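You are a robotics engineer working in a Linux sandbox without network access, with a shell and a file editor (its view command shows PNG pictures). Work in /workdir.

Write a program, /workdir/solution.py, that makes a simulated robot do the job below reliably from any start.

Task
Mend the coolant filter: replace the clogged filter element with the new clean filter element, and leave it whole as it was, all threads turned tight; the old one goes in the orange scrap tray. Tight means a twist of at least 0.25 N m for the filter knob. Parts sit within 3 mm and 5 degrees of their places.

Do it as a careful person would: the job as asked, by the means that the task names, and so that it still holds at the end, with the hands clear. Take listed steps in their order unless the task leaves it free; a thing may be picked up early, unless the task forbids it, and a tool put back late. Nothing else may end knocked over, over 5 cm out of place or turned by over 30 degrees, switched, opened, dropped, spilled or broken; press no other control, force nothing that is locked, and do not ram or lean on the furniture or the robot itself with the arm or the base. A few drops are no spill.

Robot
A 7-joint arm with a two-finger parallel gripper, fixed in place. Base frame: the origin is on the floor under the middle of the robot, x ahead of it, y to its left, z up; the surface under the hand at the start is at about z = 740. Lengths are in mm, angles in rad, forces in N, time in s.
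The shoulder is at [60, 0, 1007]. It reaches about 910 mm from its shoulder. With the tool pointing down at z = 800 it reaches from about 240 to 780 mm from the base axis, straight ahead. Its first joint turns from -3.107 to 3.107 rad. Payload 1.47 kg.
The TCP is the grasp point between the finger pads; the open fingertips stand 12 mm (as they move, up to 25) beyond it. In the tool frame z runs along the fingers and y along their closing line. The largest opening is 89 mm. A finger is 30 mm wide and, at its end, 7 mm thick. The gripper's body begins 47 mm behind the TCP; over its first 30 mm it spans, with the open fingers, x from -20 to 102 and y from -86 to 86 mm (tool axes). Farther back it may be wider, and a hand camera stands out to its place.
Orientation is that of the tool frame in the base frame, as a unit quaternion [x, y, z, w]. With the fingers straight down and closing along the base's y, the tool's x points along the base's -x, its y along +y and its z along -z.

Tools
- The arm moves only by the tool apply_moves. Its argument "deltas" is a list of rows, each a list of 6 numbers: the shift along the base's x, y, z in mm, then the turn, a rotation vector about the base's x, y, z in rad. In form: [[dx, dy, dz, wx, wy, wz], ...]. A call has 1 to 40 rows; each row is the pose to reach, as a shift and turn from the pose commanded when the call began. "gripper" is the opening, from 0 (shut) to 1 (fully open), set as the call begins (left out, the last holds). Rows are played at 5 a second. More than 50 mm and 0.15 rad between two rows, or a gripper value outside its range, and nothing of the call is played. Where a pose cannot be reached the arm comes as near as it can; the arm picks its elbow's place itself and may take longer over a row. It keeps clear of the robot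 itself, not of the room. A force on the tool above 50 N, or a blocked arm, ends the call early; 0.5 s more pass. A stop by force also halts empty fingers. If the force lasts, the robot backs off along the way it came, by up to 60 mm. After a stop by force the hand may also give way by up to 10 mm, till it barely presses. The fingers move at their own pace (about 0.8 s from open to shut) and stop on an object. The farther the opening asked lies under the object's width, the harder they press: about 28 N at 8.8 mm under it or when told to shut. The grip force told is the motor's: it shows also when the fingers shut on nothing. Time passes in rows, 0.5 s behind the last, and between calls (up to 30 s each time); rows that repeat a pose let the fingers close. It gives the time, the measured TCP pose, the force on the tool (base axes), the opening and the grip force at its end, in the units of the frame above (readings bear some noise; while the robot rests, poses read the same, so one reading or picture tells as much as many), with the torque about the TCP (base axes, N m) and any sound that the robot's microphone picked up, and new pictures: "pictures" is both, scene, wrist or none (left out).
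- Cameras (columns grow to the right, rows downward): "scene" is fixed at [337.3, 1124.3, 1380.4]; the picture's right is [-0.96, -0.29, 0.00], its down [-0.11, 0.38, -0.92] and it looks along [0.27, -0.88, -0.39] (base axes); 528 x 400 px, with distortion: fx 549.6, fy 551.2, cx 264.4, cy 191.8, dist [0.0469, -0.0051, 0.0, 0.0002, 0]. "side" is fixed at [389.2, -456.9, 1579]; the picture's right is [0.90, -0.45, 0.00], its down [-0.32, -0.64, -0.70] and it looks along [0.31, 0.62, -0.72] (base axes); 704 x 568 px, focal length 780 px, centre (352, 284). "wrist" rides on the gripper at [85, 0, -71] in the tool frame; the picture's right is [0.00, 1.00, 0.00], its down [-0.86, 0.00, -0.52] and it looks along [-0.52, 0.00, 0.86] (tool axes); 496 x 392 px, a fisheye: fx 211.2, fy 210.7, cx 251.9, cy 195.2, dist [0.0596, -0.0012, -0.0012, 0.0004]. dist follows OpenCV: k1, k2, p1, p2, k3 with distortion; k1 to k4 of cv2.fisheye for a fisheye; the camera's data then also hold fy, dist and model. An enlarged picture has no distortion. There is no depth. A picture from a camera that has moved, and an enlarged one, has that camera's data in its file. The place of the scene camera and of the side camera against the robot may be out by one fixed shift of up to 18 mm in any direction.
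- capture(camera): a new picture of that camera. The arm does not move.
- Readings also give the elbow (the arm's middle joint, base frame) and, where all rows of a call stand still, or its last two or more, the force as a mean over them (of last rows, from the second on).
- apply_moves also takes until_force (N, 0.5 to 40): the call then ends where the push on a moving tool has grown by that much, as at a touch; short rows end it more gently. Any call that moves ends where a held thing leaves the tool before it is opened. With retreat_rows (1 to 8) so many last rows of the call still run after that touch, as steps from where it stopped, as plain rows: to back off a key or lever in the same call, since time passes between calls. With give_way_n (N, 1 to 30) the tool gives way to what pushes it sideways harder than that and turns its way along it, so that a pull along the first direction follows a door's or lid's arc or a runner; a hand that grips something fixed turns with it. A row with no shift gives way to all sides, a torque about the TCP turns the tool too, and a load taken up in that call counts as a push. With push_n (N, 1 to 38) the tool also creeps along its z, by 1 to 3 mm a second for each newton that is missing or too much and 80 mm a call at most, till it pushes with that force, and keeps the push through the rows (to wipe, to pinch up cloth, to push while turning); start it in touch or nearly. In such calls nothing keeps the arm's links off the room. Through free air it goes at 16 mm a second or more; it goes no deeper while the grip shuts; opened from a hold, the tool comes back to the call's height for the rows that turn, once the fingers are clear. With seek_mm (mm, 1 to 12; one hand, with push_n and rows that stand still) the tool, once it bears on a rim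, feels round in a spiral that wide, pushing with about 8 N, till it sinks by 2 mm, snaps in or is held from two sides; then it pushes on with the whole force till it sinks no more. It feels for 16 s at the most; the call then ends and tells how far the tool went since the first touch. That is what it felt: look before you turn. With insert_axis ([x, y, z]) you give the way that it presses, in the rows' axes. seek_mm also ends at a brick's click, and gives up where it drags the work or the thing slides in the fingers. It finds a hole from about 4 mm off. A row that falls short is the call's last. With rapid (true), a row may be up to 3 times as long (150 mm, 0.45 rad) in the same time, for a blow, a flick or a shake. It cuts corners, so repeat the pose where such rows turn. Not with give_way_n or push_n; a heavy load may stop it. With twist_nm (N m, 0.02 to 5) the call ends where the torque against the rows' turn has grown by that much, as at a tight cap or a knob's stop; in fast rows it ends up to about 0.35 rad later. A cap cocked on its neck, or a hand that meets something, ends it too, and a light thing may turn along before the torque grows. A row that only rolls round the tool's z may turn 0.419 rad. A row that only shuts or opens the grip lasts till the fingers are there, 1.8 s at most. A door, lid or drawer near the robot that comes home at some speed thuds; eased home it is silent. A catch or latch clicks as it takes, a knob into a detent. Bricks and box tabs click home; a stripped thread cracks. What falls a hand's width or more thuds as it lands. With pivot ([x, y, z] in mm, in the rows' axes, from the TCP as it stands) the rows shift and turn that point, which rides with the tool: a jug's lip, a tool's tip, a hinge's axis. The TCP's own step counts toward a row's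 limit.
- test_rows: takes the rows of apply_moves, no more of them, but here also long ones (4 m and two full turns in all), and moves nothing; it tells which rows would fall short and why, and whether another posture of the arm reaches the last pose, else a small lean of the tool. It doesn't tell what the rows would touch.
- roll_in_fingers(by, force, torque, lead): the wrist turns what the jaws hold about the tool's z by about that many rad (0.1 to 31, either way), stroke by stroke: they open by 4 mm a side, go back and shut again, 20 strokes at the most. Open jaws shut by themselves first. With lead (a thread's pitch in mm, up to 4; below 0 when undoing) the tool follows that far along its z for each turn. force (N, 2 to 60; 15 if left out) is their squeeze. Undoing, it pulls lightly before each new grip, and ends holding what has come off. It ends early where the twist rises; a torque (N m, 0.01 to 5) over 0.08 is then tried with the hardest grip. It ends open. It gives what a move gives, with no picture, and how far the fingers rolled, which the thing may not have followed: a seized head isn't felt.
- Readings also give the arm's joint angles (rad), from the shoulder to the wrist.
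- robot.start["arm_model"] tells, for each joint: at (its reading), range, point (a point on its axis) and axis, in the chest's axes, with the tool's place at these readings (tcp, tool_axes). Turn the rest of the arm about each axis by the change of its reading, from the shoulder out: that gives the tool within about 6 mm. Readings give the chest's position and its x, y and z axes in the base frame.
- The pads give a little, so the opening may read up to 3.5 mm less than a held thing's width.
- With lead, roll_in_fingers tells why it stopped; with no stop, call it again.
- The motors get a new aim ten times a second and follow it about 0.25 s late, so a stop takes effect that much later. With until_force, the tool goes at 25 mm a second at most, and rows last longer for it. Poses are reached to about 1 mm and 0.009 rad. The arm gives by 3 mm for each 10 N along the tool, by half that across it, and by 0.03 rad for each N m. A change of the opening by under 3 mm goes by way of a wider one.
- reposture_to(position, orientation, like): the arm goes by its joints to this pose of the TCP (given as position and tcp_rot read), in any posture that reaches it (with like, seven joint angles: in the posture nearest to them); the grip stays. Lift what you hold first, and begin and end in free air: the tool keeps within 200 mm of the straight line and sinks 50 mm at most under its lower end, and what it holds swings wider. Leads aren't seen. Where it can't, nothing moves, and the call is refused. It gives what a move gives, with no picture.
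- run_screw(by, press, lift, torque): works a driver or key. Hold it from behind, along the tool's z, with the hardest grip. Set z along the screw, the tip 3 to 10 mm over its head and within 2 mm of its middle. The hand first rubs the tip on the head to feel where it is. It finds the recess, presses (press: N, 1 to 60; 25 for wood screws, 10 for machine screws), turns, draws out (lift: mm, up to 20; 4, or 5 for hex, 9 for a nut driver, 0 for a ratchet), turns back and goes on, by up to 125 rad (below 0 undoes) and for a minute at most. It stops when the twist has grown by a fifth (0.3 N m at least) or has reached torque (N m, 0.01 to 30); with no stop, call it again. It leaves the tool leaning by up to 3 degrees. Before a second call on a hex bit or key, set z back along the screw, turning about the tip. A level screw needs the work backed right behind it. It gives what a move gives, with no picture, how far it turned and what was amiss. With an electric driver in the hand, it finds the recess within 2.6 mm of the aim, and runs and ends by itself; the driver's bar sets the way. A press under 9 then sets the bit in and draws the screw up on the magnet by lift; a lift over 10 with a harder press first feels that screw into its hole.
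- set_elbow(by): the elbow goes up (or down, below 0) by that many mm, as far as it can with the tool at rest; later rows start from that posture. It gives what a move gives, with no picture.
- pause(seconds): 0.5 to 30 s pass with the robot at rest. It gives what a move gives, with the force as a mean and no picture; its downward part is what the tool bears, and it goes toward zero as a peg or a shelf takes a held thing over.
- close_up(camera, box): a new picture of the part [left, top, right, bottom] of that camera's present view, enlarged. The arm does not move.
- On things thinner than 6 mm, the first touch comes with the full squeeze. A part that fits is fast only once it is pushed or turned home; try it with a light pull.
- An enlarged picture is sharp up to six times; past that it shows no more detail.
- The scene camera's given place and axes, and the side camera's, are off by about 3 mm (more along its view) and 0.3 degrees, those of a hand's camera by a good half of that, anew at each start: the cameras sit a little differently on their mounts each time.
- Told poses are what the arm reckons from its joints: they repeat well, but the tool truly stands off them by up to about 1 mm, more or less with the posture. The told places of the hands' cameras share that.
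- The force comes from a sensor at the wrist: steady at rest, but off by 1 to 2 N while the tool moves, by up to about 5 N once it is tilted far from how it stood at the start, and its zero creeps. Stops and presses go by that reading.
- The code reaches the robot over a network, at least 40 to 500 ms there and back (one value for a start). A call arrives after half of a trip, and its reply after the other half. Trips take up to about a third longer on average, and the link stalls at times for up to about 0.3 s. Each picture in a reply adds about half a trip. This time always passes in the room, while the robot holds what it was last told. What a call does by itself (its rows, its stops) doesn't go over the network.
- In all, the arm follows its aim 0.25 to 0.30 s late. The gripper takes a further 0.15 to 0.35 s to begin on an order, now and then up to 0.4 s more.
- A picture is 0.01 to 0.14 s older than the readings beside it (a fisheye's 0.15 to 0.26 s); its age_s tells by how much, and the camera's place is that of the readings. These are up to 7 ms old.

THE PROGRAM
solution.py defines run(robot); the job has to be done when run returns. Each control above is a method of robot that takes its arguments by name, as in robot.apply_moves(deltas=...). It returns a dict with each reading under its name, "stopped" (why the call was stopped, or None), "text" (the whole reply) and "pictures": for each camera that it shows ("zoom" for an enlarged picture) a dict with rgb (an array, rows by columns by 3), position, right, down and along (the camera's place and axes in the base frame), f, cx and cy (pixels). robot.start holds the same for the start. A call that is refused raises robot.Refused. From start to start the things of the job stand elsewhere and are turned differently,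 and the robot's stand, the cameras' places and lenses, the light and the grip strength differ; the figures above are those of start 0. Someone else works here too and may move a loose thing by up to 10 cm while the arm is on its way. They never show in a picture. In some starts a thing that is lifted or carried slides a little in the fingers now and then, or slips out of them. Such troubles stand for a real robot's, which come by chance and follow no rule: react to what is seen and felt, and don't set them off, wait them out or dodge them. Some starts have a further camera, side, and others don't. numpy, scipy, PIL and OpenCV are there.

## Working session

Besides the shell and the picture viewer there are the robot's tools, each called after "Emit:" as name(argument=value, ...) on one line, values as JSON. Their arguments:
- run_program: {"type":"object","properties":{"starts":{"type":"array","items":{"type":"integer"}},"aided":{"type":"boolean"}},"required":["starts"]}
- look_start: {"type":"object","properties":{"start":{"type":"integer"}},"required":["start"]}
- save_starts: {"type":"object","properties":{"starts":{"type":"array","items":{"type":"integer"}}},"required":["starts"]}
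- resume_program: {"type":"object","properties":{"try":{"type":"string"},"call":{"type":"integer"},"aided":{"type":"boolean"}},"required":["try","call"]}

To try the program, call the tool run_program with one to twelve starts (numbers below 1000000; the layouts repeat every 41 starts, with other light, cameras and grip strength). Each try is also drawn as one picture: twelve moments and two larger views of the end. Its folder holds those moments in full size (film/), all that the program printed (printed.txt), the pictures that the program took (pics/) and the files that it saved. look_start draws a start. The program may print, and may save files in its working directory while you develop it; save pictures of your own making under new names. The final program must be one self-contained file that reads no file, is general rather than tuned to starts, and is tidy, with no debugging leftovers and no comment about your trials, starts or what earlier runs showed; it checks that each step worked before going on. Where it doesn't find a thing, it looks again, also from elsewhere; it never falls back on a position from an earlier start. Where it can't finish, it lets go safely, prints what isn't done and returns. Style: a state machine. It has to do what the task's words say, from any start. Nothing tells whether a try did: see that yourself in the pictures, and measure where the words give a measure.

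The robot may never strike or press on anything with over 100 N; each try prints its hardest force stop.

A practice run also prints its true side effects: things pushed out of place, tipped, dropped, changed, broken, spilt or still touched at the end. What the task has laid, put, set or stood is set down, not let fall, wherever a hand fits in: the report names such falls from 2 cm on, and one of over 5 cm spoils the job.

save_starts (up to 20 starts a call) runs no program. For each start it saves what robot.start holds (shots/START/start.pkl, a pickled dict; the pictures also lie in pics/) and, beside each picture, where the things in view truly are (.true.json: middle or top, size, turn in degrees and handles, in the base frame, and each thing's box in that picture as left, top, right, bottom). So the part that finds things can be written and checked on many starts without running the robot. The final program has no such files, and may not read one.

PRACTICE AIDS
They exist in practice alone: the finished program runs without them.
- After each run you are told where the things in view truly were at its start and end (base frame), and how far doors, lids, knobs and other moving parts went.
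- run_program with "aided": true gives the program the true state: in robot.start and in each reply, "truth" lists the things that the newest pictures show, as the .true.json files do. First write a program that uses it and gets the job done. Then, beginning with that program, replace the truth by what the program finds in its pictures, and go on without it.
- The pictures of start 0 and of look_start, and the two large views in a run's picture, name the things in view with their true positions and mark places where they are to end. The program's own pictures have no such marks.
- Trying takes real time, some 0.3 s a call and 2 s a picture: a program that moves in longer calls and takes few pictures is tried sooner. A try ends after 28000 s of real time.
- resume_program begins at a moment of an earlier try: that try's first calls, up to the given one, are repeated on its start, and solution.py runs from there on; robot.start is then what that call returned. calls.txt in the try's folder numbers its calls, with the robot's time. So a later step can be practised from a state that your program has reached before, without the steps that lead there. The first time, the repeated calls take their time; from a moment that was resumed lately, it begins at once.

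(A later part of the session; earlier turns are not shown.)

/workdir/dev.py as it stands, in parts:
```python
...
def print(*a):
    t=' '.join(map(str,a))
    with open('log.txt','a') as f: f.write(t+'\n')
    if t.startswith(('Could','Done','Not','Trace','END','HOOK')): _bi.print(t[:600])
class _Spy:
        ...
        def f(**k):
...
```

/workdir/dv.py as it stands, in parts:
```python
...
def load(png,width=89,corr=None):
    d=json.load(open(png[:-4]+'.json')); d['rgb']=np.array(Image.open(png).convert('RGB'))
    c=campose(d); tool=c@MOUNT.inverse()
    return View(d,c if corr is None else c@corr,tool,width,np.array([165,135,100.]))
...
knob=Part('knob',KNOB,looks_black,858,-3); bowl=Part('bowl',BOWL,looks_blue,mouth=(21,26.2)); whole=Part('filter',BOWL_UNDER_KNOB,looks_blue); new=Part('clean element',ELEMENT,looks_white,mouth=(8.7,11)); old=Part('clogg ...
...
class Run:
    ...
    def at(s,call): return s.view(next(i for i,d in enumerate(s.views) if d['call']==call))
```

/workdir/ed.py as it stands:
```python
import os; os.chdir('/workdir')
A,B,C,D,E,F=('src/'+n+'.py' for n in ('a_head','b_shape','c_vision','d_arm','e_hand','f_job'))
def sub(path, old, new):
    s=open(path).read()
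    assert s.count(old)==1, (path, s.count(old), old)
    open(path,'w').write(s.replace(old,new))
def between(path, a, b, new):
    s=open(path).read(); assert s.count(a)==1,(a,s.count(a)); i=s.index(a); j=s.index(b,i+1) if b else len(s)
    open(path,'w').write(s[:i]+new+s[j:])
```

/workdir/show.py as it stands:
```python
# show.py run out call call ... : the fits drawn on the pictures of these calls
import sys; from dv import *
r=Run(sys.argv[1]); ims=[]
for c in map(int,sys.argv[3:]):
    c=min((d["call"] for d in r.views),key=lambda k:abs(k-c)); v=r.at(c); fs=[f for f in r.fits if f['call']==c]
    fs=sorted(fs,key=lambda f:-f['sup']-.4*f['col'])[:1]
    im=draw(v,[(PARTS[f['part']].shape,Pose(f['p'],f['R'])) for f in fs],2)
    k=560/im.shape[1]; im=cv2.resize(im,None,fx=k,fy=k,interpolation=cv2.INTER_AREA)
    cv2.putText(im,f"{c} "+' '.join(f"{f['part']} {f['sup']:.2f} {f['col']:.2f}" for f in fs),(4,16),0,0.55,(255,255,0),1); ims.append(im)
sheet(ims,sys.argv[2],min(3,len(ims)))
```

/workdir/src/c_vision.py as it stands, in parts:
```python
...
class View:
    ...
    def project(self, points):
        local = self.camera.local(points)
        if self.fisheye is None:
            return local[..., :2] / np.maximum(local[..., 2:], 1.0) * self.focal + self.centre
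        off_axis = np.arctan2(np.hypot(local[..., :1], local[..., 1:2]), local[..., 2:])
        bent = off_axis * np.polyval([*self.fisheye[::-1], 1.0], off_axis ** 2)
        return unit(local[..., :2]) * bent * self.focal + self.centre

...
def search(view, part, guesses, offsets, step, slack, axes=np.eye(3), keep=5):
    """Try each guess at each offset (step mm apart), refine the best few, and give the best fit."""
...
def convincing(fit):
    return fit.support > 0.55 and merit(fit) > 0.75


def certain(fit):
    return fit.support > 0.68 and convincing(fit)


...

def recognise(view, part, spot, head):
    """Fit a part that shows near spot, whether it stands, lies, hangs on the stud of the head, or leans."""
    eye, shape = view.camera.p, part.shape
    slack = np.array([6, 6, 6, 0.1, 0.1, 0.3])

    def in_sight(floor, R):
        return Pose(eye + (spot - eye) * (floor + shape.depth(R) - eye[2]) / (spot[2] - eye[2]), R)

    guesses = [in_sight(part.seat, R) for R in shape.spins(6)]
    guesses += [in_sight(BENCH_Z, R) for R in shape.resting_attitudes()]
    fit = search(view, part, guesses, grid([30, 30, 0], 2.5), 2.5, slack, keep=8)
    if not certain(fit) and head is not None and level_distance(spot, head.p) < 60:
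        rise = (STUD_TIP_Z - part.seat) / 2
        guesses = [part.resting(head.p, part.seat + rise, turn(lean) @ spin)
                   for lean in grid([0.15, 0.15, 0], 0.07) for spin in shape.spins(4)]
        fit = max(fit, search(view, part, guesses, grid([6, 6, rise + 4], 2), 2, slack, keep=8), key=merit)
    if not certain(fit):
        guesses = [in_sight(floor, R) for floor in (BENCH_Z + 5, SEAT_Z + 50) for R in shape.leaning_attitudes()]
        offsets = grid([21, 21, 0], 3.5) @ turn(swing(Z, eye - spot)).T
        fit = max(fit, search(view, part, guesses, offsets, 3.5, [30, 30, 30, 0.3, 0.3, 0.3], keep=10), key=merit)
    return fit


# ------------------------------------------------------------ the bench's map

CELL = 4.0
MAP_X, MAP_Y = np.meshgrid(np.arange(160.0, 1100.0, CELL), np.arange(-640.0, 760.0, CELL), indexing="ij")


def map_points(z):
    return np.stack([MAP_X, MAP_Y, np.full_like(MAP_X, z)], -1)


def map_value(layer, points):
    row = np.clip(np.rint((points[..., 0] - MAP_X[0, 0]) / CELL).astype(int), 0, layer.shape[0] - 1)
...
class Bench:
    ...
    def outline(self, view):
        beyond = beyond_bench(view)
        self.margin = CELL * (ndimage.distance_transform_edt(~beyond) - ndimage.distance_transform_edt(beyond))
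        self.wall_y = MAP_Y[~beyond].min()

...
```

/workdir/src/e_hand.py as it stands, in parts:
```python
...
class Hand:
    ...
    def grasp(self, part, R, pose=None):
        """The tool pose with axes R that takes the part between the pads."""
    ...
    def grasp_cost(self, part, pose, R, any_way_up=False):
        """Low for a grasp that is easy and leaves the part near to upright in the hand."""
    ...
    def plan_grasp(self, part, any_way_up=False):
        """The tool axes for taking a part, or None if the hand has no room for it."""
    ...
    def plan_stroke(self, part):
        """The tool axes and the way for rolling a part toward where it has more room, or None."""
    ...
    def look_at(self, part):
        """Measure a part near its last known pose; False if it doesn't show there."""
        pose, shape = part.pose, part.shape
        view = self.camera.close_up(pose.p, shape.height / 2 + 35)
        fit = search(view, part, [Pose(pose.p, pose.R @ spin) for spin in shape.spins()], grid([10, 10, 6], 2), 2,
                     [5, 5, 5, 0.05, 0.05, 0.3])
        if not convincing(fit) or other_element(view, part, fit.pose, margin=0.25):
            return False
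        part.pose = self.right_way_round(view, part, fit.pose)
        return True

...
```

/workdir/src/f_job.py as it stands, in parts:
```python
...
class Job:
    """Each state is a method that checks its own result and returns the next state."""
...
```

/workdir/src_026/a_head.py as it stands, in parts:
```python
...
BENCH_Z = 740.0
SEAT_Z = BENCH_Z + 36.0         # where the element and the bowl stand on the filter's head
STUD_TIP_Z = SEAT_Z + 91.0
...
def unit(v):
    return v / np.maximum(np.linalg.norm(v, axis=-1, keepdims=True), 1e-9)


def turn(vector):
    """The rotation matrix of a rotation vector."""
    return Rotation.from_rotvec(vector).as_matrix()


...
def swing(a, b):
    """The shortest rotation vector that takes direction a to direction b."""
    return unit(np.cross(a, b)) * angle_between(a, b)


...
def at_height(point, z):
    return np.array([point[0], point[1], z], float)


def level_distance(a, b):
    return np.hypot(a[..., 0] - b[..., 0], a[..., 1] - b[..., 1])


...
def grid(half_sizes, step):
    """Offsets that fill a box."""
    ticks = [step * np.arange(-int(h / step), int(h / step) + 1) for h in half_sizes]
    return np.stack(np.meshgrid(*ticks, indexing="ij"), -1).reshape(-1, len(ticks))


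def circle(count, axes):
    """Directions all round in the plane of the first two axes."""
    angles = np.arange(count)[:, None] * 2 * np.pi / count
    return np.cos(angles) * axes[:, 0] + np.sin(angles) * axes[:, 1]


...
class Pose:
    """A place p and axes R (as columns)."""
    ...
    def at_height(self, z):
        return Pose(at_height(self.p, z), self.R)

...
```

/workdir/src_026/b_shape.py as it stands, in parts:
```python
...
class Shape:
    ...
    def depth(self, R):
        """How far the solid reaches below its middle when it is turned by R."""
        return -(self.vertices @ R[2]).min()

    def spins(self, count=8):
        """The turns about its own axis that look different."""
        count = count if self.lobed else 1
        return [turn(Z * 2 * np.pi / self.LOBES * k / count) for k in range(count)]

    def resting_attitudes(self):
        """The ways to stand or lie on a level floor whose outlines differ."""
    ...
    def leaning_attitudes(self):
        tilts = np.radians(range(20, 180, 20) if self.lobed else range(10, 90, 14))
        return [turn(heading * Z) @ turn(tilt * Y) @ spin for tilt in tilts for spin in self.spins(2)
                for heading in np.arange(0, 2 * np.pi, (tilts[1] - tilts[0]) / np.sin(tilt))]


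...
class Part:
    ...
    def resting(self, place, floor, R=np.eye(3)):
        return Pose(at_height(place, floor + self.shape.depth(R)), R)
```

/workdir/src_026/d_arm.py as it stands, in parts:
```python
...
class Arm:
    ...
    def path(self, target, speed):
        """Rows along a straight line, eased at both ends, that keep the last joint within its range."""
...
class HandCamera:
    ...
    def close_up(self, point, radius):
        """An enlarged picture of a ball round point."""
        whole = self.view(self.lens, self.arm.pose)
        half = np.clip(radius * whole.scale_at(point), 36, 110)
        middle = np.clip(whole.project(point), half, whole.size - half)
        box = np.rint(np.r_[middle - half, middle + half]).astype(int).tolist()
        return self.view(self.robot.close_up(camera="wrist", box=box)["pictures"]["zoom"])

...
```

```bash
cd /workdir && grep -n "FIT.*knob\|Could" runs/027_start217/log.txt | python3 -c "
import sys,re
for l in sys.stdin:
    m=re.search(r'err=\[(.*?)\]',l)
    if not m: print(l.strip()[:200]); continue
    e=[float(x) for x in m[1].split()]
    if sum(x*x for x in e)**.5<45 and float(re.search(r'sup=([\d.]+)',l)[1])>0.5: print(l.strip()[:220])
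" | head -50; python3 show.py 027_start217 v/a.png 57 59 70; python3 show.py 027_start224 v/b.png 190 193 208
```

```text
31:  FIT [27] knob n=8 p=[729.79  30.07 873.44] ax=[ 0. -0.  1.] tilt=0.3 sup=0.76 col=0.96 intool=[ 0.31 -0.03 77.74] lean=-0.3 err=[0.79 0.07 0.44] ttilt=0 0.5s
38:  FIT [34] knob n=8 p=[729.77  29.71 875.76] ax=[ 0.01 -0.    1.  ] tilt=0.4 sup=0.74 col=0.92 intool=[ 0.74 -0.08 80.38] lean=-0.2 err=[-0.23  0.71 -0.24] ttilt=0 0.5s
45:  FIT [41] knob n=8 p=[729.55  29.8  878.57] ax=[ 0.   -0.01  1.  ] tilt=0.4 sup=0.75 col=0.90 intool=[ 1.05 -1.51 79.94] lean=-0.5 err=[-1.45 -0.2  -0.43] ttilt=0 0.5s
51:  FIT [47] knob n=24 p=[729.89  29.63 903.19] ax=[ 0.01 -0.    1.  ] tilt=0.8 sup=0.88 col=0.69 intool=[-0.27  0.07 17.7 ] lean=-0.6 err=[-0.11 -1.37  0.19] ttilt=0 0.5s
57:Could not unscrew the knob and set it aside: a move was stopped: None
70:  FIT [59] knob n=424 p=[733.31   9.84 872.01] ax=[ 0.84 -0.53  0.12] tilt=83.0 sup=0.55 col=0.73 intool=[ 95.12  51.92 377.09] lean=112.3 err=[ 1.31 -2.16 -2.99] ttilt=90 2.2s
91:  FIT [70] knob n=424 p=[742.09  27.77 845.79] ax=[ 0.93 -0.34 -0.12] tilt=96.7 sup=0.63 col=0.87 intool=[ -26.23 -225.51  229.88] lean=127.9 err=[ 10.09  15.77 -29.21] ttilt=90 1.5s
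101:  FIT [75] knob n=424 p=[743.21  29.99 847.45] ax=[ 0.94 -0.34 -0.11] tilt=96.6 sup=0.56 col=0.88 intool=[ -25.   -227.96  228.69] lean=127.8 err=[ 11.21  17.99 -27.55] ttilt=90 1.5s
114:  FIT [84] knob n=424 p=[731.42   8.63 872.3 ] ax=[ 0.84 -0.53 -0.12] tilt=97.1 sup=0.64 col=0.75 intool=[-66.95 273.58 174.14] lean=134.0 err=[-0.58 -3.37 -2.7 ] ttilt=90 1.5s
138:  FIT [95] knob n=424 p=[762.75  26.67 850.95] ax=[-0.76 -0.63 -0.11] tilt=96.5 sup=0.51 col=0.89 intool=[  77.69 -397.49  333.68] lean=-79.0 err=[ 30.75  14.67 -24.05] ttilt=90 2.7s
156:  FIT [105] knob n=424 p=[743.58   0.05 865.09] ax=[ 0.78 -0.58 -0.23] tilt=103.5 sup=0.56 col=0.56 intool=[-36.72 466.29 247.6 ] lean=174.2 err=[ 11.58 -11.95  -9.91] ttilt=90 1.4s
159:  FIT [106] knob n=424 p=[751.4   -5.62 864.24] ax=[-0.77  0.63  0.1 ] tilt=84.2 sup=0.54 col=0.66 intool=[-35.59 475.79 249.26] lean=-21.4 err=[ 19.4  -17.62 -10.76] ttilt=90 1.5s
184:  FIT [121] knob n=424 p=[737.93   8.64 865.95] ax=[ 0.8  -0.56  0.21] tilt=78.0 sup=0.51 col=0.72 intool=[ 95.69  52.72 385.02] lean=105.6 err=[ 5.93 -3.36 -9.05] ttilt=90 1.4s
206:  FIT [132] knob n=424 p=[741.22  27.76 847.24] ax=[ 0.94 -0.34 -0.11] tilt=96.3 sup=0.63 col=0.89 intool=[ -26.3  -226.07  227.25] lean=127.5 err=[  9.22  15.76 -27.76] ttilt=90 1.3s
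216:  FIT [137] knob n=424 p=[735.12  16.42 867.36] ax=[ 0.84 -0.53  0.13] tilt=82.7 sup=0.64 col=0.78 intool=[ -18.07 -213.4   208.74] lean=113.6 err=[ 3.12  4.42 -7.64] ttilt=90 1.5s
267:  FIT [164] knob n=424 p=[746.84   1.74 868.41] ax=[-0.91  0.24  0.35] tilt=69.4 sup=0.61 col=0.63 intool=[-31.47 466.82 247.48] lean=-23.5 err=[ 14.84 -10.26  -6.59] ttilt=90 1.7s
270:  FIT [165] knob n=424 p=[757.79 -10.07 859.22] ax=[-0.78  0.62  0.09] tilt=85.1 sup=0.54 col=0.69 intool=[-36.31 482.91 255.32] lean=-28.2 err=[ 25.79 -22.07 -15.78] ttilt=90 2.2s
295:  FIT [180] knob n=424 p=[731.74  10.57 875.37] ax=[ 0.85 -0.51  0.12] tilt=82.9 sup=0.72 col=0.73 intool=[ 96.87  50.44 373.56] lean=112.2 err=[-0.26 -1.43  0.37] ttilt=90 1.7s
303:  FIT [187] knob n=424 p=[750.55   7.32 848.76] ax=[ 0.84 -0.52  0.16] tilt=80.8 sup=0.51 col=0.71 intool=[ 97.29  54.6  406.13] lean=109.7 err=[ 18.55  -4.68 -26.24] ttilt=90 2.1s
306:  FIT [188] knob n=424 p=[739.45   8.92 863.77] ax=[ 0.81 -0.55  0.19] tilt=79.0 sup=0.54 col=0.75 intool=[ 95.72  52.02 387.65] lean=107.0 err=[  7.45  -3.08 -11.23] ttilt=90 2.3s
328:  FIT [199] knob n=424 p=[734.83  16.67 865.61] ax=[ 0.84 -0.52  0.14] tilt=82.1 sup=0.72 col=0.74 intool=[ -20.22 -213.28  210.36] lean=113.1 err=[ 2.83  4.67 -9.39] ttilt=90 1.9s
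372:  FIT [221] knob n=424 p=[753.59  22.47 859.01] ax=[ 0.82 -0.55  0.13] tilt=82.4 sup=0.70 col=0.73 intool=[  79.55 -388.88  323.44] lean=113.4 err=[ 21.59  10.47 -15.99] ttilt=90 2.5s
383:  FIT [226] knob n=424 p=[754.03  22.61 858.37] ax=[ 0.83 -0.53  0.14] tilt=82.0 sup=0.72 col=0.73 intool=[  79.48 -389.23  324.15] lean=113.0 err=[ 22.03  10.61 -16.63] ttilt=90 1.9s
390:  FIT [231] knob n=424 p=[746.12   2.91 870.18] ax=[-0.91  0.25  0.33] tilt=70.7 sup=0.60 col=0.62 intool=[-29.4  465.88 245.64] lean=-25.2 err=[14.12 -9.09 -4.82] ttilt=90 2.4s
393:  FIT [232] knob n=424 p=[750.75  -3.9  865.71] ax=[-0.77  0.63  0.1 ] tilt=84.4 sup=0.54 col=0.67 intool=[-32.76 474.05 248.84] lean=-23.1 err=[ 18.75 -15.9   -9.29] ttilt=90 2.4s
418:  FIT [247] knob n=424 p=[740.67   8.91 861.76] ax=[ 0.81 -0.56  0.18] tilt=79.8 sup=0.52 col=0.72 intool=[ 96.09  52.3  390.05] lean=108.0 err=[  8.67  -3.09 -13.24] ttilt=90 1.4s
439:  FIT [258] knob n=424 p=[742.34  28.42 845.19] ax=[ 0.93 -0.34 -0.11] tilt=96.3 sup=0.63 col=0.91 intool=[ -26.46 -227.17  230.04] lean=127.5 err=[ 10.34  16.42 -29.81] ttilt=90 1.6s
451:  FIT [264] knob n=424 p=[743.26  30.59 847.13] ax=[ 0.94 -0.33 -0.12] tilt=96.8 sup=0.56 col=0.89 intool=[ -25.23 -229.52  228.51] lean=128.0 err=[ 11.26  18.59 -27.87] ttilt=90 1.8s
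502:  FIT [292] knob n=424 p=[756.1   -5.69 857.93] ax=[-0.86  0.22  0.46] tilt=62.5 sup=0.55 col=0.65 intool=[-34.78 479.2  256.08] lean=-15.0 err=[ 24.1  -17.69 -17.07] ttilt=90 1.5s
505:  FIT [293] knob n=424 p=[749.33  -3.14 867.3 ] ax=[-0.78  0.61  0.12] tilt=83.3 sup=0.55 col=0.63 intool=[-32.7  472.69 246.46] lean=-21.3 err=[ 17.33 -15.14  -7.7 ] ttilt=90 2.1s
520:Could not unscrew the knob and set it aside: the knob is out of reach
529:  FIT [305] knob n=424 p=[750.08   7.58 850.22] ax=[ 0.84 -0.51  0.17] tilt=80.5 sup=0.51 col=0.70 intool=[ 98.62  54.46 404.33] lean=109.3 err=[ 18.08  -4.42 -24.78] ttilt=90 1.4s
547:Could not unscrew the knob and set it aside: the knob is out of reach
555:  FIT [317] knob n=424 p=[749.82   7.49 850.42] ax=[ 0.84 -0.51  0.17] tilt=80.5 sup=0.54 col=0.73 intool=[ 98.48  54.53 404.02] lean=109.3 err=[ 17.82  -4.51 -24.58] ttilt=90 1.8s
579:  FIT [329] knob n=424 p=[735.45  17.77 863.67] ax=[ 0.84 -0.53  0.15] tilt=81.5 sup=0.68 col=0.77 intool=[ -21.06 -214.56  212.28] lean=112.6 err=[  3.45   5.77 -11.33] ttilt=90 2.5s
597:  FIT [339] knob n=424 p=[743.51 -12.17 849.66] ax=[ 0.94 -0.32  0.13] tilt=82.4 sup=0.59 col=0.78 intool=[-76.32 297.84 194.48] lean=110.5 err=[ 11.51 -24.17 -25.34] ttilt=90 2.4s
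600:  FIT [340] knob n=424 p=[731.43   8.95 872.91] ax=[ 0.84 -0.53 -0.13] tilt=97.3 sup=0.66 col=0.72 intool=[-66.17 273.55 173.49] lean=134.1 err=[-0.57 -3.05 -2.09] ttilt=90 2.6s
623:  FIT [351] knob n=424 p=[762.93  27.74 851.35] ax=[ 0.77 -0.6   0.2 ] tilt=78.3 sup=0.64 col=0.75 intool=[  79.22 -398.89  332.4 ] lean=109.3 err=[ 30.93  15.74 -23.65] ttilt=90 2.0s
641:  FIT [361] knob n=424 p=[747.95   0.44 867.77] ax=[-0.91  0.26  0.34] tilt=70.3 sup=0.61 col=0.66 intool=[-32.14 468.68 247.7 ] lean=-24.1 err=[ 15.95 -11.56  -7.23] ttilt=90 2.4s
666:  FIT [376] knob n=424 p=[750.69   5.38 845.22] ax=[ 0.84 -0.53  0.16] tilt=81.0 sup=0.53 col=0.67 intool=[ 94.73  56.97 409.24] lean=110.0 err=[ 18.69  -6.62 -29.78] ttilt=90 2.6s
669:  FIT [377] knob n=424 p=[736.99   8.51 863.58] ax=[ 0.95 -0.29 -0.08] tilt=94.8 sup=0.54 col=0.74 intool=[ 92.84  52.61 386.6 ] lean=126.5 err=[  4.99  -3.49 -11.42] ttilt=90 2.7s
690:  FIT [388] knob n=424 p=[740.61  27.   848.49] ax=[ 0.94 -0.33 -0.1 ] tilt=95.7 sup=0.67 col=0.88 intool=[ -26.2  -225.01  226.35] lean=126.9 err=[  8.61  15.   -26.51] ttilt=90 1.5s
698:  FIT [392] knob n=424 p=[736.79  19.45 862.8 ] ax=[ 0.83 -0.54  0.15] tilt=81.5 sup=0.55 col=0.78 intool=[ -20.05 -216.64  213.37] lean=112.3 err=[  4.79   7.45 -12.2 ] ttilt=90 1.5s
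711:  FIT [399] knob n=424 p=[731.49   8.82 872.84] ax=[ 0.84 -0.52 -0.14] tilt=97.9 sup=0.63 col=0.73 intool=[-66.19 273.34 173.51] lean=135.0 err=[-0.51 -3.18 -2.16] ttilt=90 1.5s
734:  FIT [410] knob n=424 p=[754.1   22.43 858.78] ax=[ 0.83 -0.54  0.12] tilt=82.9 sup=0.71 col=0.74 intool=[  80.67 -388.74  323.95] lean=113.9 err=[ 22.1   10.43 -16.22] ttilt=90 2.0s
757:  FIT [421] knob n=424 p=[750.64  -3.89 865.23] ax=[-0.79  0.6   0.11] tilt=83.6 sup=0.54 col=0.65 intool=[-33.52 473.01 250.64] lean=-24.9 err=[ 18.64 -15.89  -9.77] ttilt=90 1.8s
765:  FIT [425] knob n=424 p=[741.2    3.59 867.29] ax=[ 0.79 -0.55 -0.27] tilt=105.8 sup=0.62 col=0.57 intool=[-33.98 461.11 247.92] lean=174.1 err=[ 9.2  -8.41 -7.71] ttilt=90 1.6s
770:Could not unscrew the knob and set it aside: the knob is out of reach
779:  FIT [433] knob n=424 p=[750.29   7.44 850.09] ax=[ 0.84 -0.52  0.16] tilt=80.8 sup=0.53 col=0.71 intool=[ 98.82  54.63 404.85] lean=109.6 err=[ 18.29  -4.56 -24.91] ttilt=90 2.2s
782:  FIT [434] knob n=424 p=[732.21  10.72 874.11] ax=[ 0.85 -0.51  0.11] tilt=83.5 sup=0.68 col=0.76 intool=[ 96.05  49.73 375.13] lean=113.1 err=[ 0.21 -1.28 -0.89] ttilt=90 2.2sException ignored on flushing sys.stdout:
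BrokenPipeError: [Errno 32] Broken pipe
```

View /workdir/v/a.png

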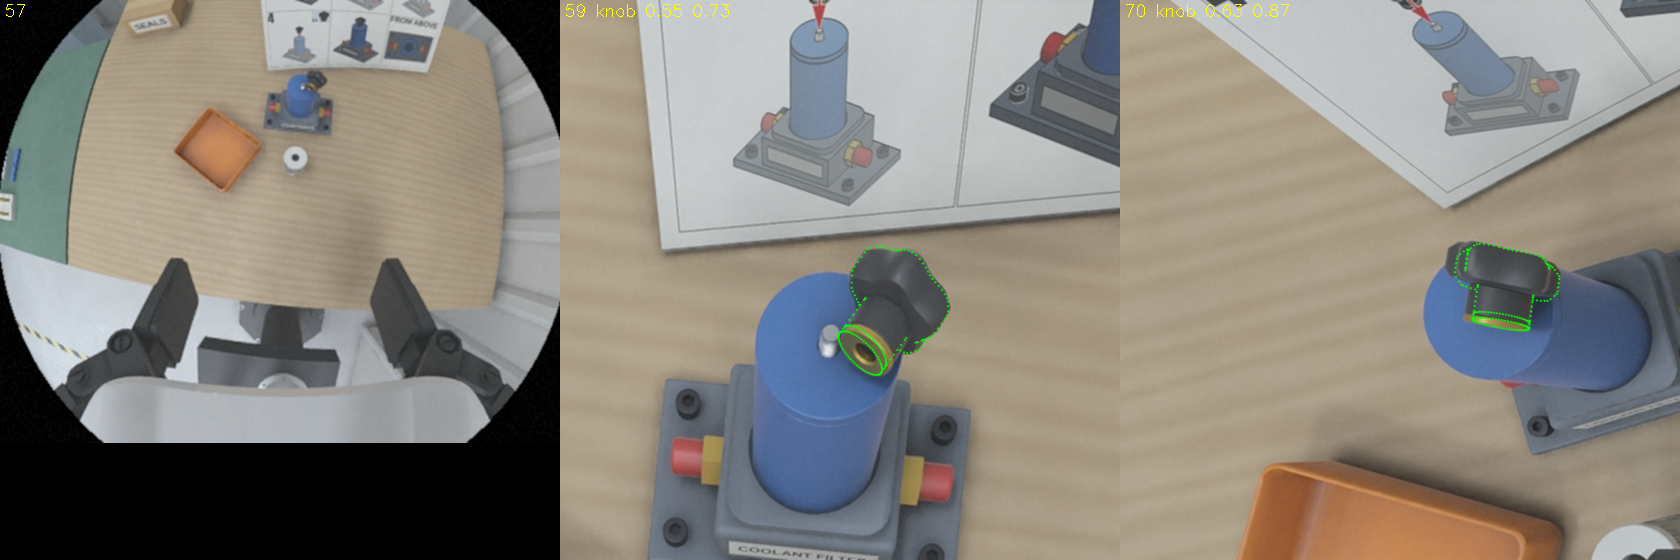

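View /workdir/v/b.png

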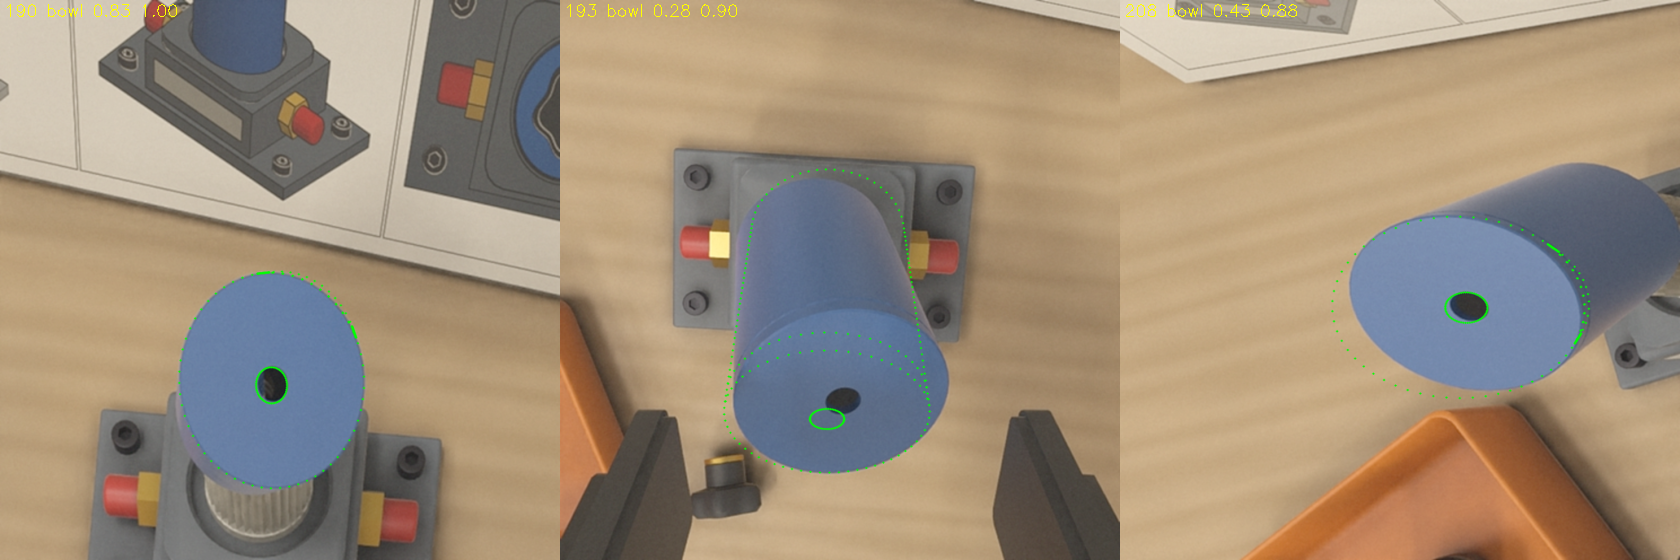

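```bash
cd /workdir && rm -rf src_027 && cp -r src src_027 && cat > /tmp/e.py <<'EOF'
import sys; sys.path.insert(0,'/workdir')
from ed import *
between(C,'def recognise(view, part, spot, head):','\n\n# ------------------------------------------------------------ the bench','''def recognise(view, part, spot, head):
    """Fit a part that shows near spot, whether it stands, lies, hangs on the stud of the head, or leans."""
    eye, shape = view.camera.p, part.shape
    slack = [6, 6, 6, 0.1, 0.1, 0.3]

    def in_sight(floor, R):
        return Pose(eye + (spot - eye) * (floor + shape.depth(R) - eye[2]) / (spot[2] - eye[2]), R)

    guesses = [in_sight(part.seat, R) for R in shape.spins(6)]
    guesses += [in_sight(BENCH_Z, R) for R in shape.resting_attitudes()]
    fit = search(view, part, guesses, grid([30, 30, 0], 2.5), 2.5, slack, keep=8)
    if not certain(fit) and head is not None and level_distance(spot, head.p) < 80:
        rise = (STUD_TIP_Z - part.seat) / 2
        guesses = [Pose(at_height(head.p, part.seat + rise), turn(lean)) @ Pose(Z * shape.height / 2, spin)
                   for lean in leans(0.6, 0.1) for spin in shape.spins(3)]
        fit = max(fit, search(view, part, guesses, grid([6, 6, rise + 4], 3), 3, slack, keep=8), key=merit)
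    if not certain(fit):
        floors = BENCH_Z + 5, max(part.seat, SEAT_Z + 50)
        guesses = [in_sight(floor, R) for floor in floors for R in shape.leaning_attitudes()]
        offsets = grid([21, 21, 0], 3.5) @ turn(swing(Z, eye - spot)).T
        fit = max(fit, search(view, part, guesses, offsets, 3.5, [30, 30, 30, 0.3, 0.3, 0.3], keep=10), key=merit)
    return fit


def fit_near(view, part, pose):
    """Fit a part close to a pose; a fit that leans differently counts only if it is beyond doubt."""
    guesses = [pose @ Pose(0 * Z, spin) for spin in part.shape.spins()]
    fit = search(view, part, guesses, grid([10, 10, 6], 2), 2, [5, 5, 5, 0.05, 0.05, 0.3])
    if convincing(fit):
        return fit
    guesses = [pose @ Pose(0 * Z, turn(lean) @ spin) for lean in leans(0.35, 0.08) for spin in part.shape.spins(4)]
    leaning = search(view, part, guesses, grid([12, 12, 12], 3), 3, [6, 6, 6, 0.1, 0.1, 0.3], keep=8)
    return leaning if certain(leaning) else fit
''')
sub(A,'''def circle(count, axes):''','''def leans(most, step):
    """Rotation vectors that lean the z axis to all sides."""
    vectors = grid([most, most, 0], step)
    return vectors[np.linalg.norm(vectors, axis=1) <= most]


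def circle(count, axes):''')
sub(E,'''        pose, shape = part.pose, part.shape
        view = self.camera.close_up(pose.p, shape.height / 2 + 35)
        fit = search(view, part, [Pose(pose.p, pose.R @ spin) for spin in shape.spins()], grid([10, 10, 6], 2), 2,
                     [5, 5, 5, 0.05, 0.05, 0.3])
''','''        view = self.camera.close_up(part.pose.p, part.shape.height / 2 + 35)
        fit = fit_near(view, part, part.pose)
''')
EOF
python3 /tmp/e.py && cat > t25.py <<'EOF'
from dv import *
import time
def go(run,P,head,calls):
    r=Run(run)
    for c in calls:
        v=r.at(c); ray=v.camera.R@np.r_[(v.size/2-v.centre)/v.focal,1]
        f0=[f for f in r.fits if f['call']==c]; t=f0[0]['truth']
        if v.camera.p[2]<1140:
            t0=time.time(); f=fit_near(v,P,Pose(*f0[0]['guess']))
        else:
            spot=P.resting(head,P.seat).p
            if np.linalg.norm(v.project(spot)-v.size/2)>10:
                z=740+P.shape.height/2; spot=v.camera.p+ray*(z-v.camera.p[2])/ray[2]
            t0=time.time(); f=recognise(v,P,spot,Pose(head))
        print(run,c,P.name,f.pose.p-t['centre'],f.pose.axis,t['tilt'],round(f.support,2),round(f.colour,2),round(time.time()-t0,1))
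go('026_start180',bowl,[680,-20,740],[85,86])
go('027_start224',bowl,[730,80,740],[190,193,197,198,208,209])
go('027_start217',knob,[730,30,740],[58,59,70,75,84,95,105,106,121,132,137])
EOF
python3 t25.py
```

```text
026_start180 85 bowl [ -1.08 -11.41  46.41] [-0.45  0.4   0.8 ] 6 0.23 0.81 1.9
026_start180 86 bowl [-1.43 -0.37  0.11] [-0.1  -0.03  0.99] 6 0.84 1.0 2.3
027_start224 190 bowl [16.12  2.82  4.86] [-0.73 -0.2   0.65] 26 0.39 0.99 2.4
027_start224 193 bowl [-0.27  0.21 -0.14] [-0.41 -0.14  0.9 ] 26 0.84 0.98 1.6
027_start224 197 bowl [16.26  3.38  4.23] [-0.73 -0.21  0.65] 26 0.39 1.0 2.3
027_start224 198 bowl [ 2.85 -0.66  0.07] [-0.47 -0.12  0.87] 26 0.95 1.0 2.8
027_start224 208 bowl [-5.97 28.38 -4.17] [-0.21 -0.59  0.78] 26 0.41 0.9 1.6
027_start224 209 bowl [ 0.23  2.64 -1.16] [-0.42 -0.14  0.9 ] 26 0.92 0.85 2.1
027_start217 58 knob [ 5.14 -3.72 -7.91] [ 0.81 -0.55  0.22] 90 0.51 0.73 3.4
027_start217 59 knob [-1.2  -1.82  0.24] [ 0.85 -0.5   0.13] 90 0.71 0.72 3.1
027_start217 70 knob [ 8.53 14.11 -8.99] [-0.93  0.37  0.07] 90 0.43 0.66 2.9
027_start217 75 knob [-0.69 -3.37  4.44] [ 0.86 -0.51  0.08] 90 0.55 0.78 3.0
027_start217 84 knob [  48.9   -97.18 -106.13] [ 0.78 -0.58 -0.23] 90 0.46 0.8 3.1
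027_start217 95 knob [ 21.12  12.81 -15.6 ] [ 0.89 -0.4   0.22] 90 0.59 0.62 3.0
027_start217 105 knob [13.14 -9.61 -4.2 ] [-0.94  0.24  0.24] 90 0.55 0.69 3.3
027_start217 106 knob [ 148.1  -111.18 -117.22] [ 0.27 -0.94 -0.2 ] 90 0.57 0.73 2.8
027_start217 121 knob [-1.45 -1.6   0.38] [ 0.86 -0.5   0.13] 90 0.71 0.71 2.9
027_start217 132 knob [ 8.41 14.73 -9.63] [-0.93  0.36  0.04] 90 0.49 0.69 3.2
027_start217 137 knob [ 0.65  0.52 -1.83] [ 0.85 -0.52  0.11] 90 0.62 0.84 3.6
```

```bash
cd /workdir && ls shots | head -3 && cat > t27.py <<'EOF'
import glob,pickle,numpy as np
exec(''.join(open(f).read() for f in sorted(glob.glob('/workdir/src/*.py'))))
np.set_printoptions(precision=2,suppress=True)
import dv
class Rb: start=pickle.load(open(sorted(glob.glob('shots/*/start.pkl'))[0],'rb'))
def job(run,head):
    j=Job(Rb); r=dv.Run(run); j.bench.outline(r.view(0)); j.bench.head=Pose(head,turn(Z*np.pi/2)); return j
def show(j,p):
    R=j.hand.plan_grasp(p)
    if R is None: print('  none; stroke',j.hand.plan_stroke(p)); return
    g=j.hand.grasp(p,R); print('  grasp',g.p,g.axis,g.R[:,1],round(j.hand.grasp_cost(p,p.pose,R),2))
j=job('027_start217',[730,30,740]); j.bowl.pose=j.bowl.resting(j.bench.head.p,776); j.clogged.pose=j.clogged.resting(j.bench.head.p,776)
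for p,ax in (([731,10.3,875],[.85,-.5,.12]),([732,12,875],[.85,-.5,0]),([712,30,874],[0,1,0]),([712,30,874],[1,0,.3]),([710,30,874],[-1,0,.3]),([748,30,873],[0,0.01,1]),([708,30,873],[0,0.01,-1])):
    j.knob.pose=Pose(p,turn(swing(Z,unit(np.array(ax,float))))); print(p,ax); show(j,j.knob)
j=job('027_start224',[730,80,740]); j.clean.pose=j.clean.resting(j.bench.head.p,776)
for h in range(0,360,45):
    ax=turn(np.radians(h)*Z)@np.array([np.sin(.45),0,np.cos(.45)])
    j.bowl.pose=Pose(np.array([730,80,831])+41*ax,turn(swing(Z,ax))); print(h); show(j,j.bowl)
EOF
python3 t27.py
```

```text
0
1
10
[731, 10.3, 875] [0.85, -0.5, 0.12]
  grasp [735.26  -2.25 895.82] [ 0.04  0.43 -0.9 ] [-0.42 -0.81 -0.4 ] 2.77
[732, 12, 875] [0.85, -0.5, 0]
  grasp [735.79  -0.76 895.39] [ 0.05  0.43 -0.9 ] [-0.46 -0.79 -0.41] 3.14
[712, 30, 874] [0, 1, 0]
  grasp [706.76  44.43 892.27] [ 0.21 -0.64 -0.74] [ 0.96 -0.    0.28] 1.8
[712, 30, 874] [1, 0, 0.3]
  grasp [719.66  30.   886.3 ] [ 0.  0. -1.] [ 0. -1.  0.] 2.25
[710, 30, 874] [-1, 0, 0.3]
  grasp [695.91  30.   889.68] [ 0.64  0.   -0.77] [ 0. -1.  0.] 1.05
[748, 30, 873] [0, 0.01, 1]
  grasp [746.26  30.08 890.85] [ 0.17  0.   -0.98] [ 0. -1.  0.] 0.46
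[708, 30, 873] [0, 0.01, -1]
  grasp [699.91  30.08 886.66] [ 0.81  0.   -0.59] [ 0. -1.  0.] 6.27
0
  grasp [753.51  80.   893.11] [ 0.17  0.   -0.98] [ 0. -1.  0.] 0.66
45
  grasp [747.69  99.38 894.87] [ 0.07 -0.1  -0.99] [ 0.5  -0.86  0.12] 0.57
90
  grasp [730.   106.06 894.95] [ 0.  0. -1.] [ 1. -0.  0.] 0.21
135
  grasp [711.57  98.43 894.95] [ 0.  0. -1.] [0.71 0.71 0.  ] 0.22
180
  grasp [703.94  80.   894.95] [ 0.  0. -1.] [-0. -1.  0.] 0.25
225
  grasp [711.57  61.57 894.95] [ 0.  0. -1.] [ 0.71 -0.71  0.  ] 0.23
270
  grasp [730.    53.94 894.95] [ 0.  0. -1.] [ 1. -0.  0.] 0.2
315
  grasp [748.03  61.12 894.93] [ 0.04  0.05 -1.  ] [0.61 0.79 0.06] 0.49
```

```bash
cd /workdir && grep -n "fell short" -B12 -A10 runs/027_start221/log.txt | cut -c1-240 | head -60
```

```text
150-   [127] t=377.0 5  p=[559.2, 205.4, 920.5] F=[0.3, -0.3, -0.2] M=[0.05, 0.03, 0.01] w=66.0 g=0.0 q=[-0.2, 0.4, 0.7, 1.8, -0.3, 1.1, -1.5] el=[202.0, 1.0, 1269.0] q7=-1.518
151-   [128] t=380.4 14 {'gripper': np.float64(0.74)} p=[799.7, -66.2, 923.5] F=[0.7, -0.3, 0.0] M=[0.05, 0.11, 0.03] w=66.0 g=0.1 q=[-0.3, 1.0, 0.4, 0.9, -0.0, 1.2, -0.9] el=[319.0, -72.0, 1135.0] q7=-0.932
152-   [129] t=382.0 5 {'gripper': np.float64(0.74)} p=[799.2, -66.2, 854.4] F=[0.6, -0.1, 0.0] M=[0.03, 0.09, 0.02] w=66.0 g=0.0 q=[-0.4, 1.0, 0.4, 1.0, -0.0, 1.0, -1.0] el=[322.0, -78.0, 1125.0] q7=-0.958
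153-  FIT [130] clean element n=1 p=[823.85 -51.74 775.28] ax=[-0. -0.  1.] tilt=0.0 sup=0.89 col=1.00 intool=[-1.35  7.95 83.81] lean=19.9 err=[0.85 0.26 0.28] ttilt=0 0.3s
154-  FIT [130] clean element n=1 p=[823.88 -51.66 775.4 ] ax=[-0. -0. -1.] tilt=179.9 sup=0.65 col=1.00 intool=[-1.24  7.92 83.73] lean=-160.0 err=[0.88 0.34 0.4 ] ttilt=0 0.2s
155-   [131] t=383.7 2  p=[810.1, -64.8, 840.4] F=[0.7, -0.5, 0.1] M=[0.07, 0.11, 0.03] w=66.0 g=0.1 q=[-0.3, 1.1, 0.4, 0.9, -0.0, 1.0, -1.0] el=[332.0, -73.0, 1103.0] q7=-0.958
156-   [132] t=386.7 12 {'until_force': 6} p=[821.2, -53.9, 799.1] F=[0.6, -0.2, 0.1] M=[0.04, 0.09, 0.02] w=66.0 g=0.0 q=[-0.3, 1.2, 0.4, 0.8, -0.0, 1.0, -1.0] el=[344.0, -65.0, 1069.0] q7=-0.956
157-  FIT [133] clean element n=1 p=[823.77 -52.36 775.29] ax=[-0. -0.  1.] tilt=0.3 sup=0.84 col=0.99 intool=[-5.33  1.15 23.2 ] lean=19.7 err=[ 0.77 -0.36  0.29] ttilt=0 0.3s
158-  FIT [133] clean element n=1 p=[823.87 -52.25 775.44] ax=[-0.  0. -1.] tilt=179.9 sup=0.65 col=0.98 intool=[-5.13  1.15 23.11] lean=-160.1 err=[ 0.87 -0.25  0.44] ttilt=0 0.2s
159-   [134] t=389.1 2 {'gripper': 0.34} p=[821.2, -53.8, 799.4] F=[0.7, -0.1, 0.5] M=[0.02, 0.12, 0.03] w=43.2 g=28.6 q=[-0.3, 1.2, 0.4, 0.8, -0.0, 1.0, -0.9] el=[343.0, -65.0, 1071.0] q7=-0.948
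160-   [135] t=390.9 6 {'until_force': 18} p=[821.5, -54.5, 809.1] F=[0.6, -0.3, -0.4] M=[0.05, 0.09, 0.02] w=43.2 g=28.0 q=[-0.3, 1.2, 0.4, 0.8, -0.0, 1.0, -0.9] el=[343.0, -65.0, 1074.0] q7=-0.944
161-   [136] t=392.7 8  p=[820.1, -54.0, 921.0] F=[0.7, -0.2, -0.3] M=[0.03, 0.11, 0.02] w=43.2 g=28.4 q=[-0.2, 1.2, 0.3, 0.5, -0.0, 1.3, -0.9] el=[346.0, -49.0, 1074.0] q7=-0.908 out of reach, approached as far as the arm can: row 6 (row 6
162:Could not fit the clean element: the arm fell short of a pose
163-== RECOVER t=392.7 call=136
164-   [137] t=394.0 3  p=[820.2, -54.2, 921.1] F=[0.8, -0.2, -0.2] M=[0.03, 0.12, 0.03] w=43.2 g=28.2 q=[-0.2, 1.2, 0.3, 0.5, -0.0, 1.3, -0.9] el=[346.0, -49.0, 1075.0] q7=-0.908
165-   [138] t=395.9 6 {'until_force': 18} p=[818.4, -54.1, 930.0] F=[0.8, -0.3, -0.5] M=[0.04, 0.11, 0.03] w=43.2 g=28.2 q=[-0.2, 1.2, 0.3, 0.4, -0.1, 1.4, -0.9] el=[348.0, -45.0, 1066.0] q7=-0.906
166-   [139] t=396.8 2  p=[818.4, -54.1, 930.1] F=[0.8, -0.2, -0.5] M=[0.03, 0.11, 0.03] w=43.2 g=27.8 q=[-0.2, 1.2, 0.3, 0.4, -0.1, 1.4, -0.9] el=[348.0, -45.0, 1066.0] q7=-0.906 out of reach, approached as far as the arm can: row 1 (row 1
167:Could not get clear after a setback: the arm fell short of a pose
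168-== RECOVER t=396.8 call=139
169-   [140] t=398.0 3  p=[818.4, -54.1, 930.1] F=[0.7, -0.2, -0.6] M=[0.05, 0.1, 0.02] w=43.2 g=27.7 q=[-0.2, 1.2, 0.3, 0.4, -0.1, 1.4, -0.9] el=[348.0, -45.0, 1066.0] q7=-0.906
170-   [141] t=399.8 6 {'until_force': 18} p=[816.7, -53.9, 939.7] F=[0.9, -0.2, -0.5] M=[0.03, 0.13, 0.03] w=43.2 g=28.2 q=[-0.2, 1.2, 0.3, 0.4, -0.1, 1.4, -0.9] el=[348.0, -45.0, 1068.0] q7=-0.902
171-   [142] t=401.0 2  p=[816.8, -53.9, 938.5] F=[0.8, -0.2, -0.5] M=[0.03, 0.11, 0.02] w=43.2 g=27.9 q=[-0.2, 1.2, 0.3, 0.3, -0.0, 1.4, -0.9] el=[349.0, -44.0, 1065.0] q7=-0.904
172-  FIT [143] clean element n=3 p=[819.11 -51.96 914.34] ax=[0.   0.01 1.  ] tilt=0.7 sup=0.78 col=0.97 intool=[-5.86  0.54 23.52] lean=20.6 err=[1.11 0.04 0.34] ttilt=0 0.3s
173-  FIT [143] clean element n=1 p=[819.16 -52.06 914.19] ax=[-0.01 -0.02 -1.  ] tilt=179.0 sup=0.56 col=0.98 intool=[-5.94  0.65 23.64] lean=-159.1 err=[ 1.16 -0.06  0.19] ttilt=0 0.2s
174-== FIT_ELEMENT t=401.0 call=143
175-   [144] t=405.4 15  p=[539.5, -142.9, 939.6] F=[1.1, -0.3, -0.1] M=[0.03, 0.17, 0.06] w=43.2 g=27.8 q=[-0.9, 0.2, 0.5, 1.9, 0.3, 1.2, -1.9] el=[148.0, -67.0, 1283.0] q7=-1.937
176-   [145] t=406.4 2  p=[539.6, -142.7, 939.5] F=[0.8, -0.1, -0.2] M=[0.01, 0.13, 0.04] w=43.2 g=27.9 q=[-0.9, 0.2, 0.5, 1.9, 0.3, 1.1, -1.9] el=[148.0, -66.0, 1284.0] q7=-1.936
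177-   [147] t=408.6 7  p=[539.5, -142.7, 838.7] F=[0.9, -0.2, -0.2] M=[0.0, 0.13, 0.05] w=43.2 g=27.6 q=[-0.8, 0.4, 0.4, 2.0, 0.3, 0.9, -2.0] el=[177.0, -93.0, 1264.0] q7=-1.981
```

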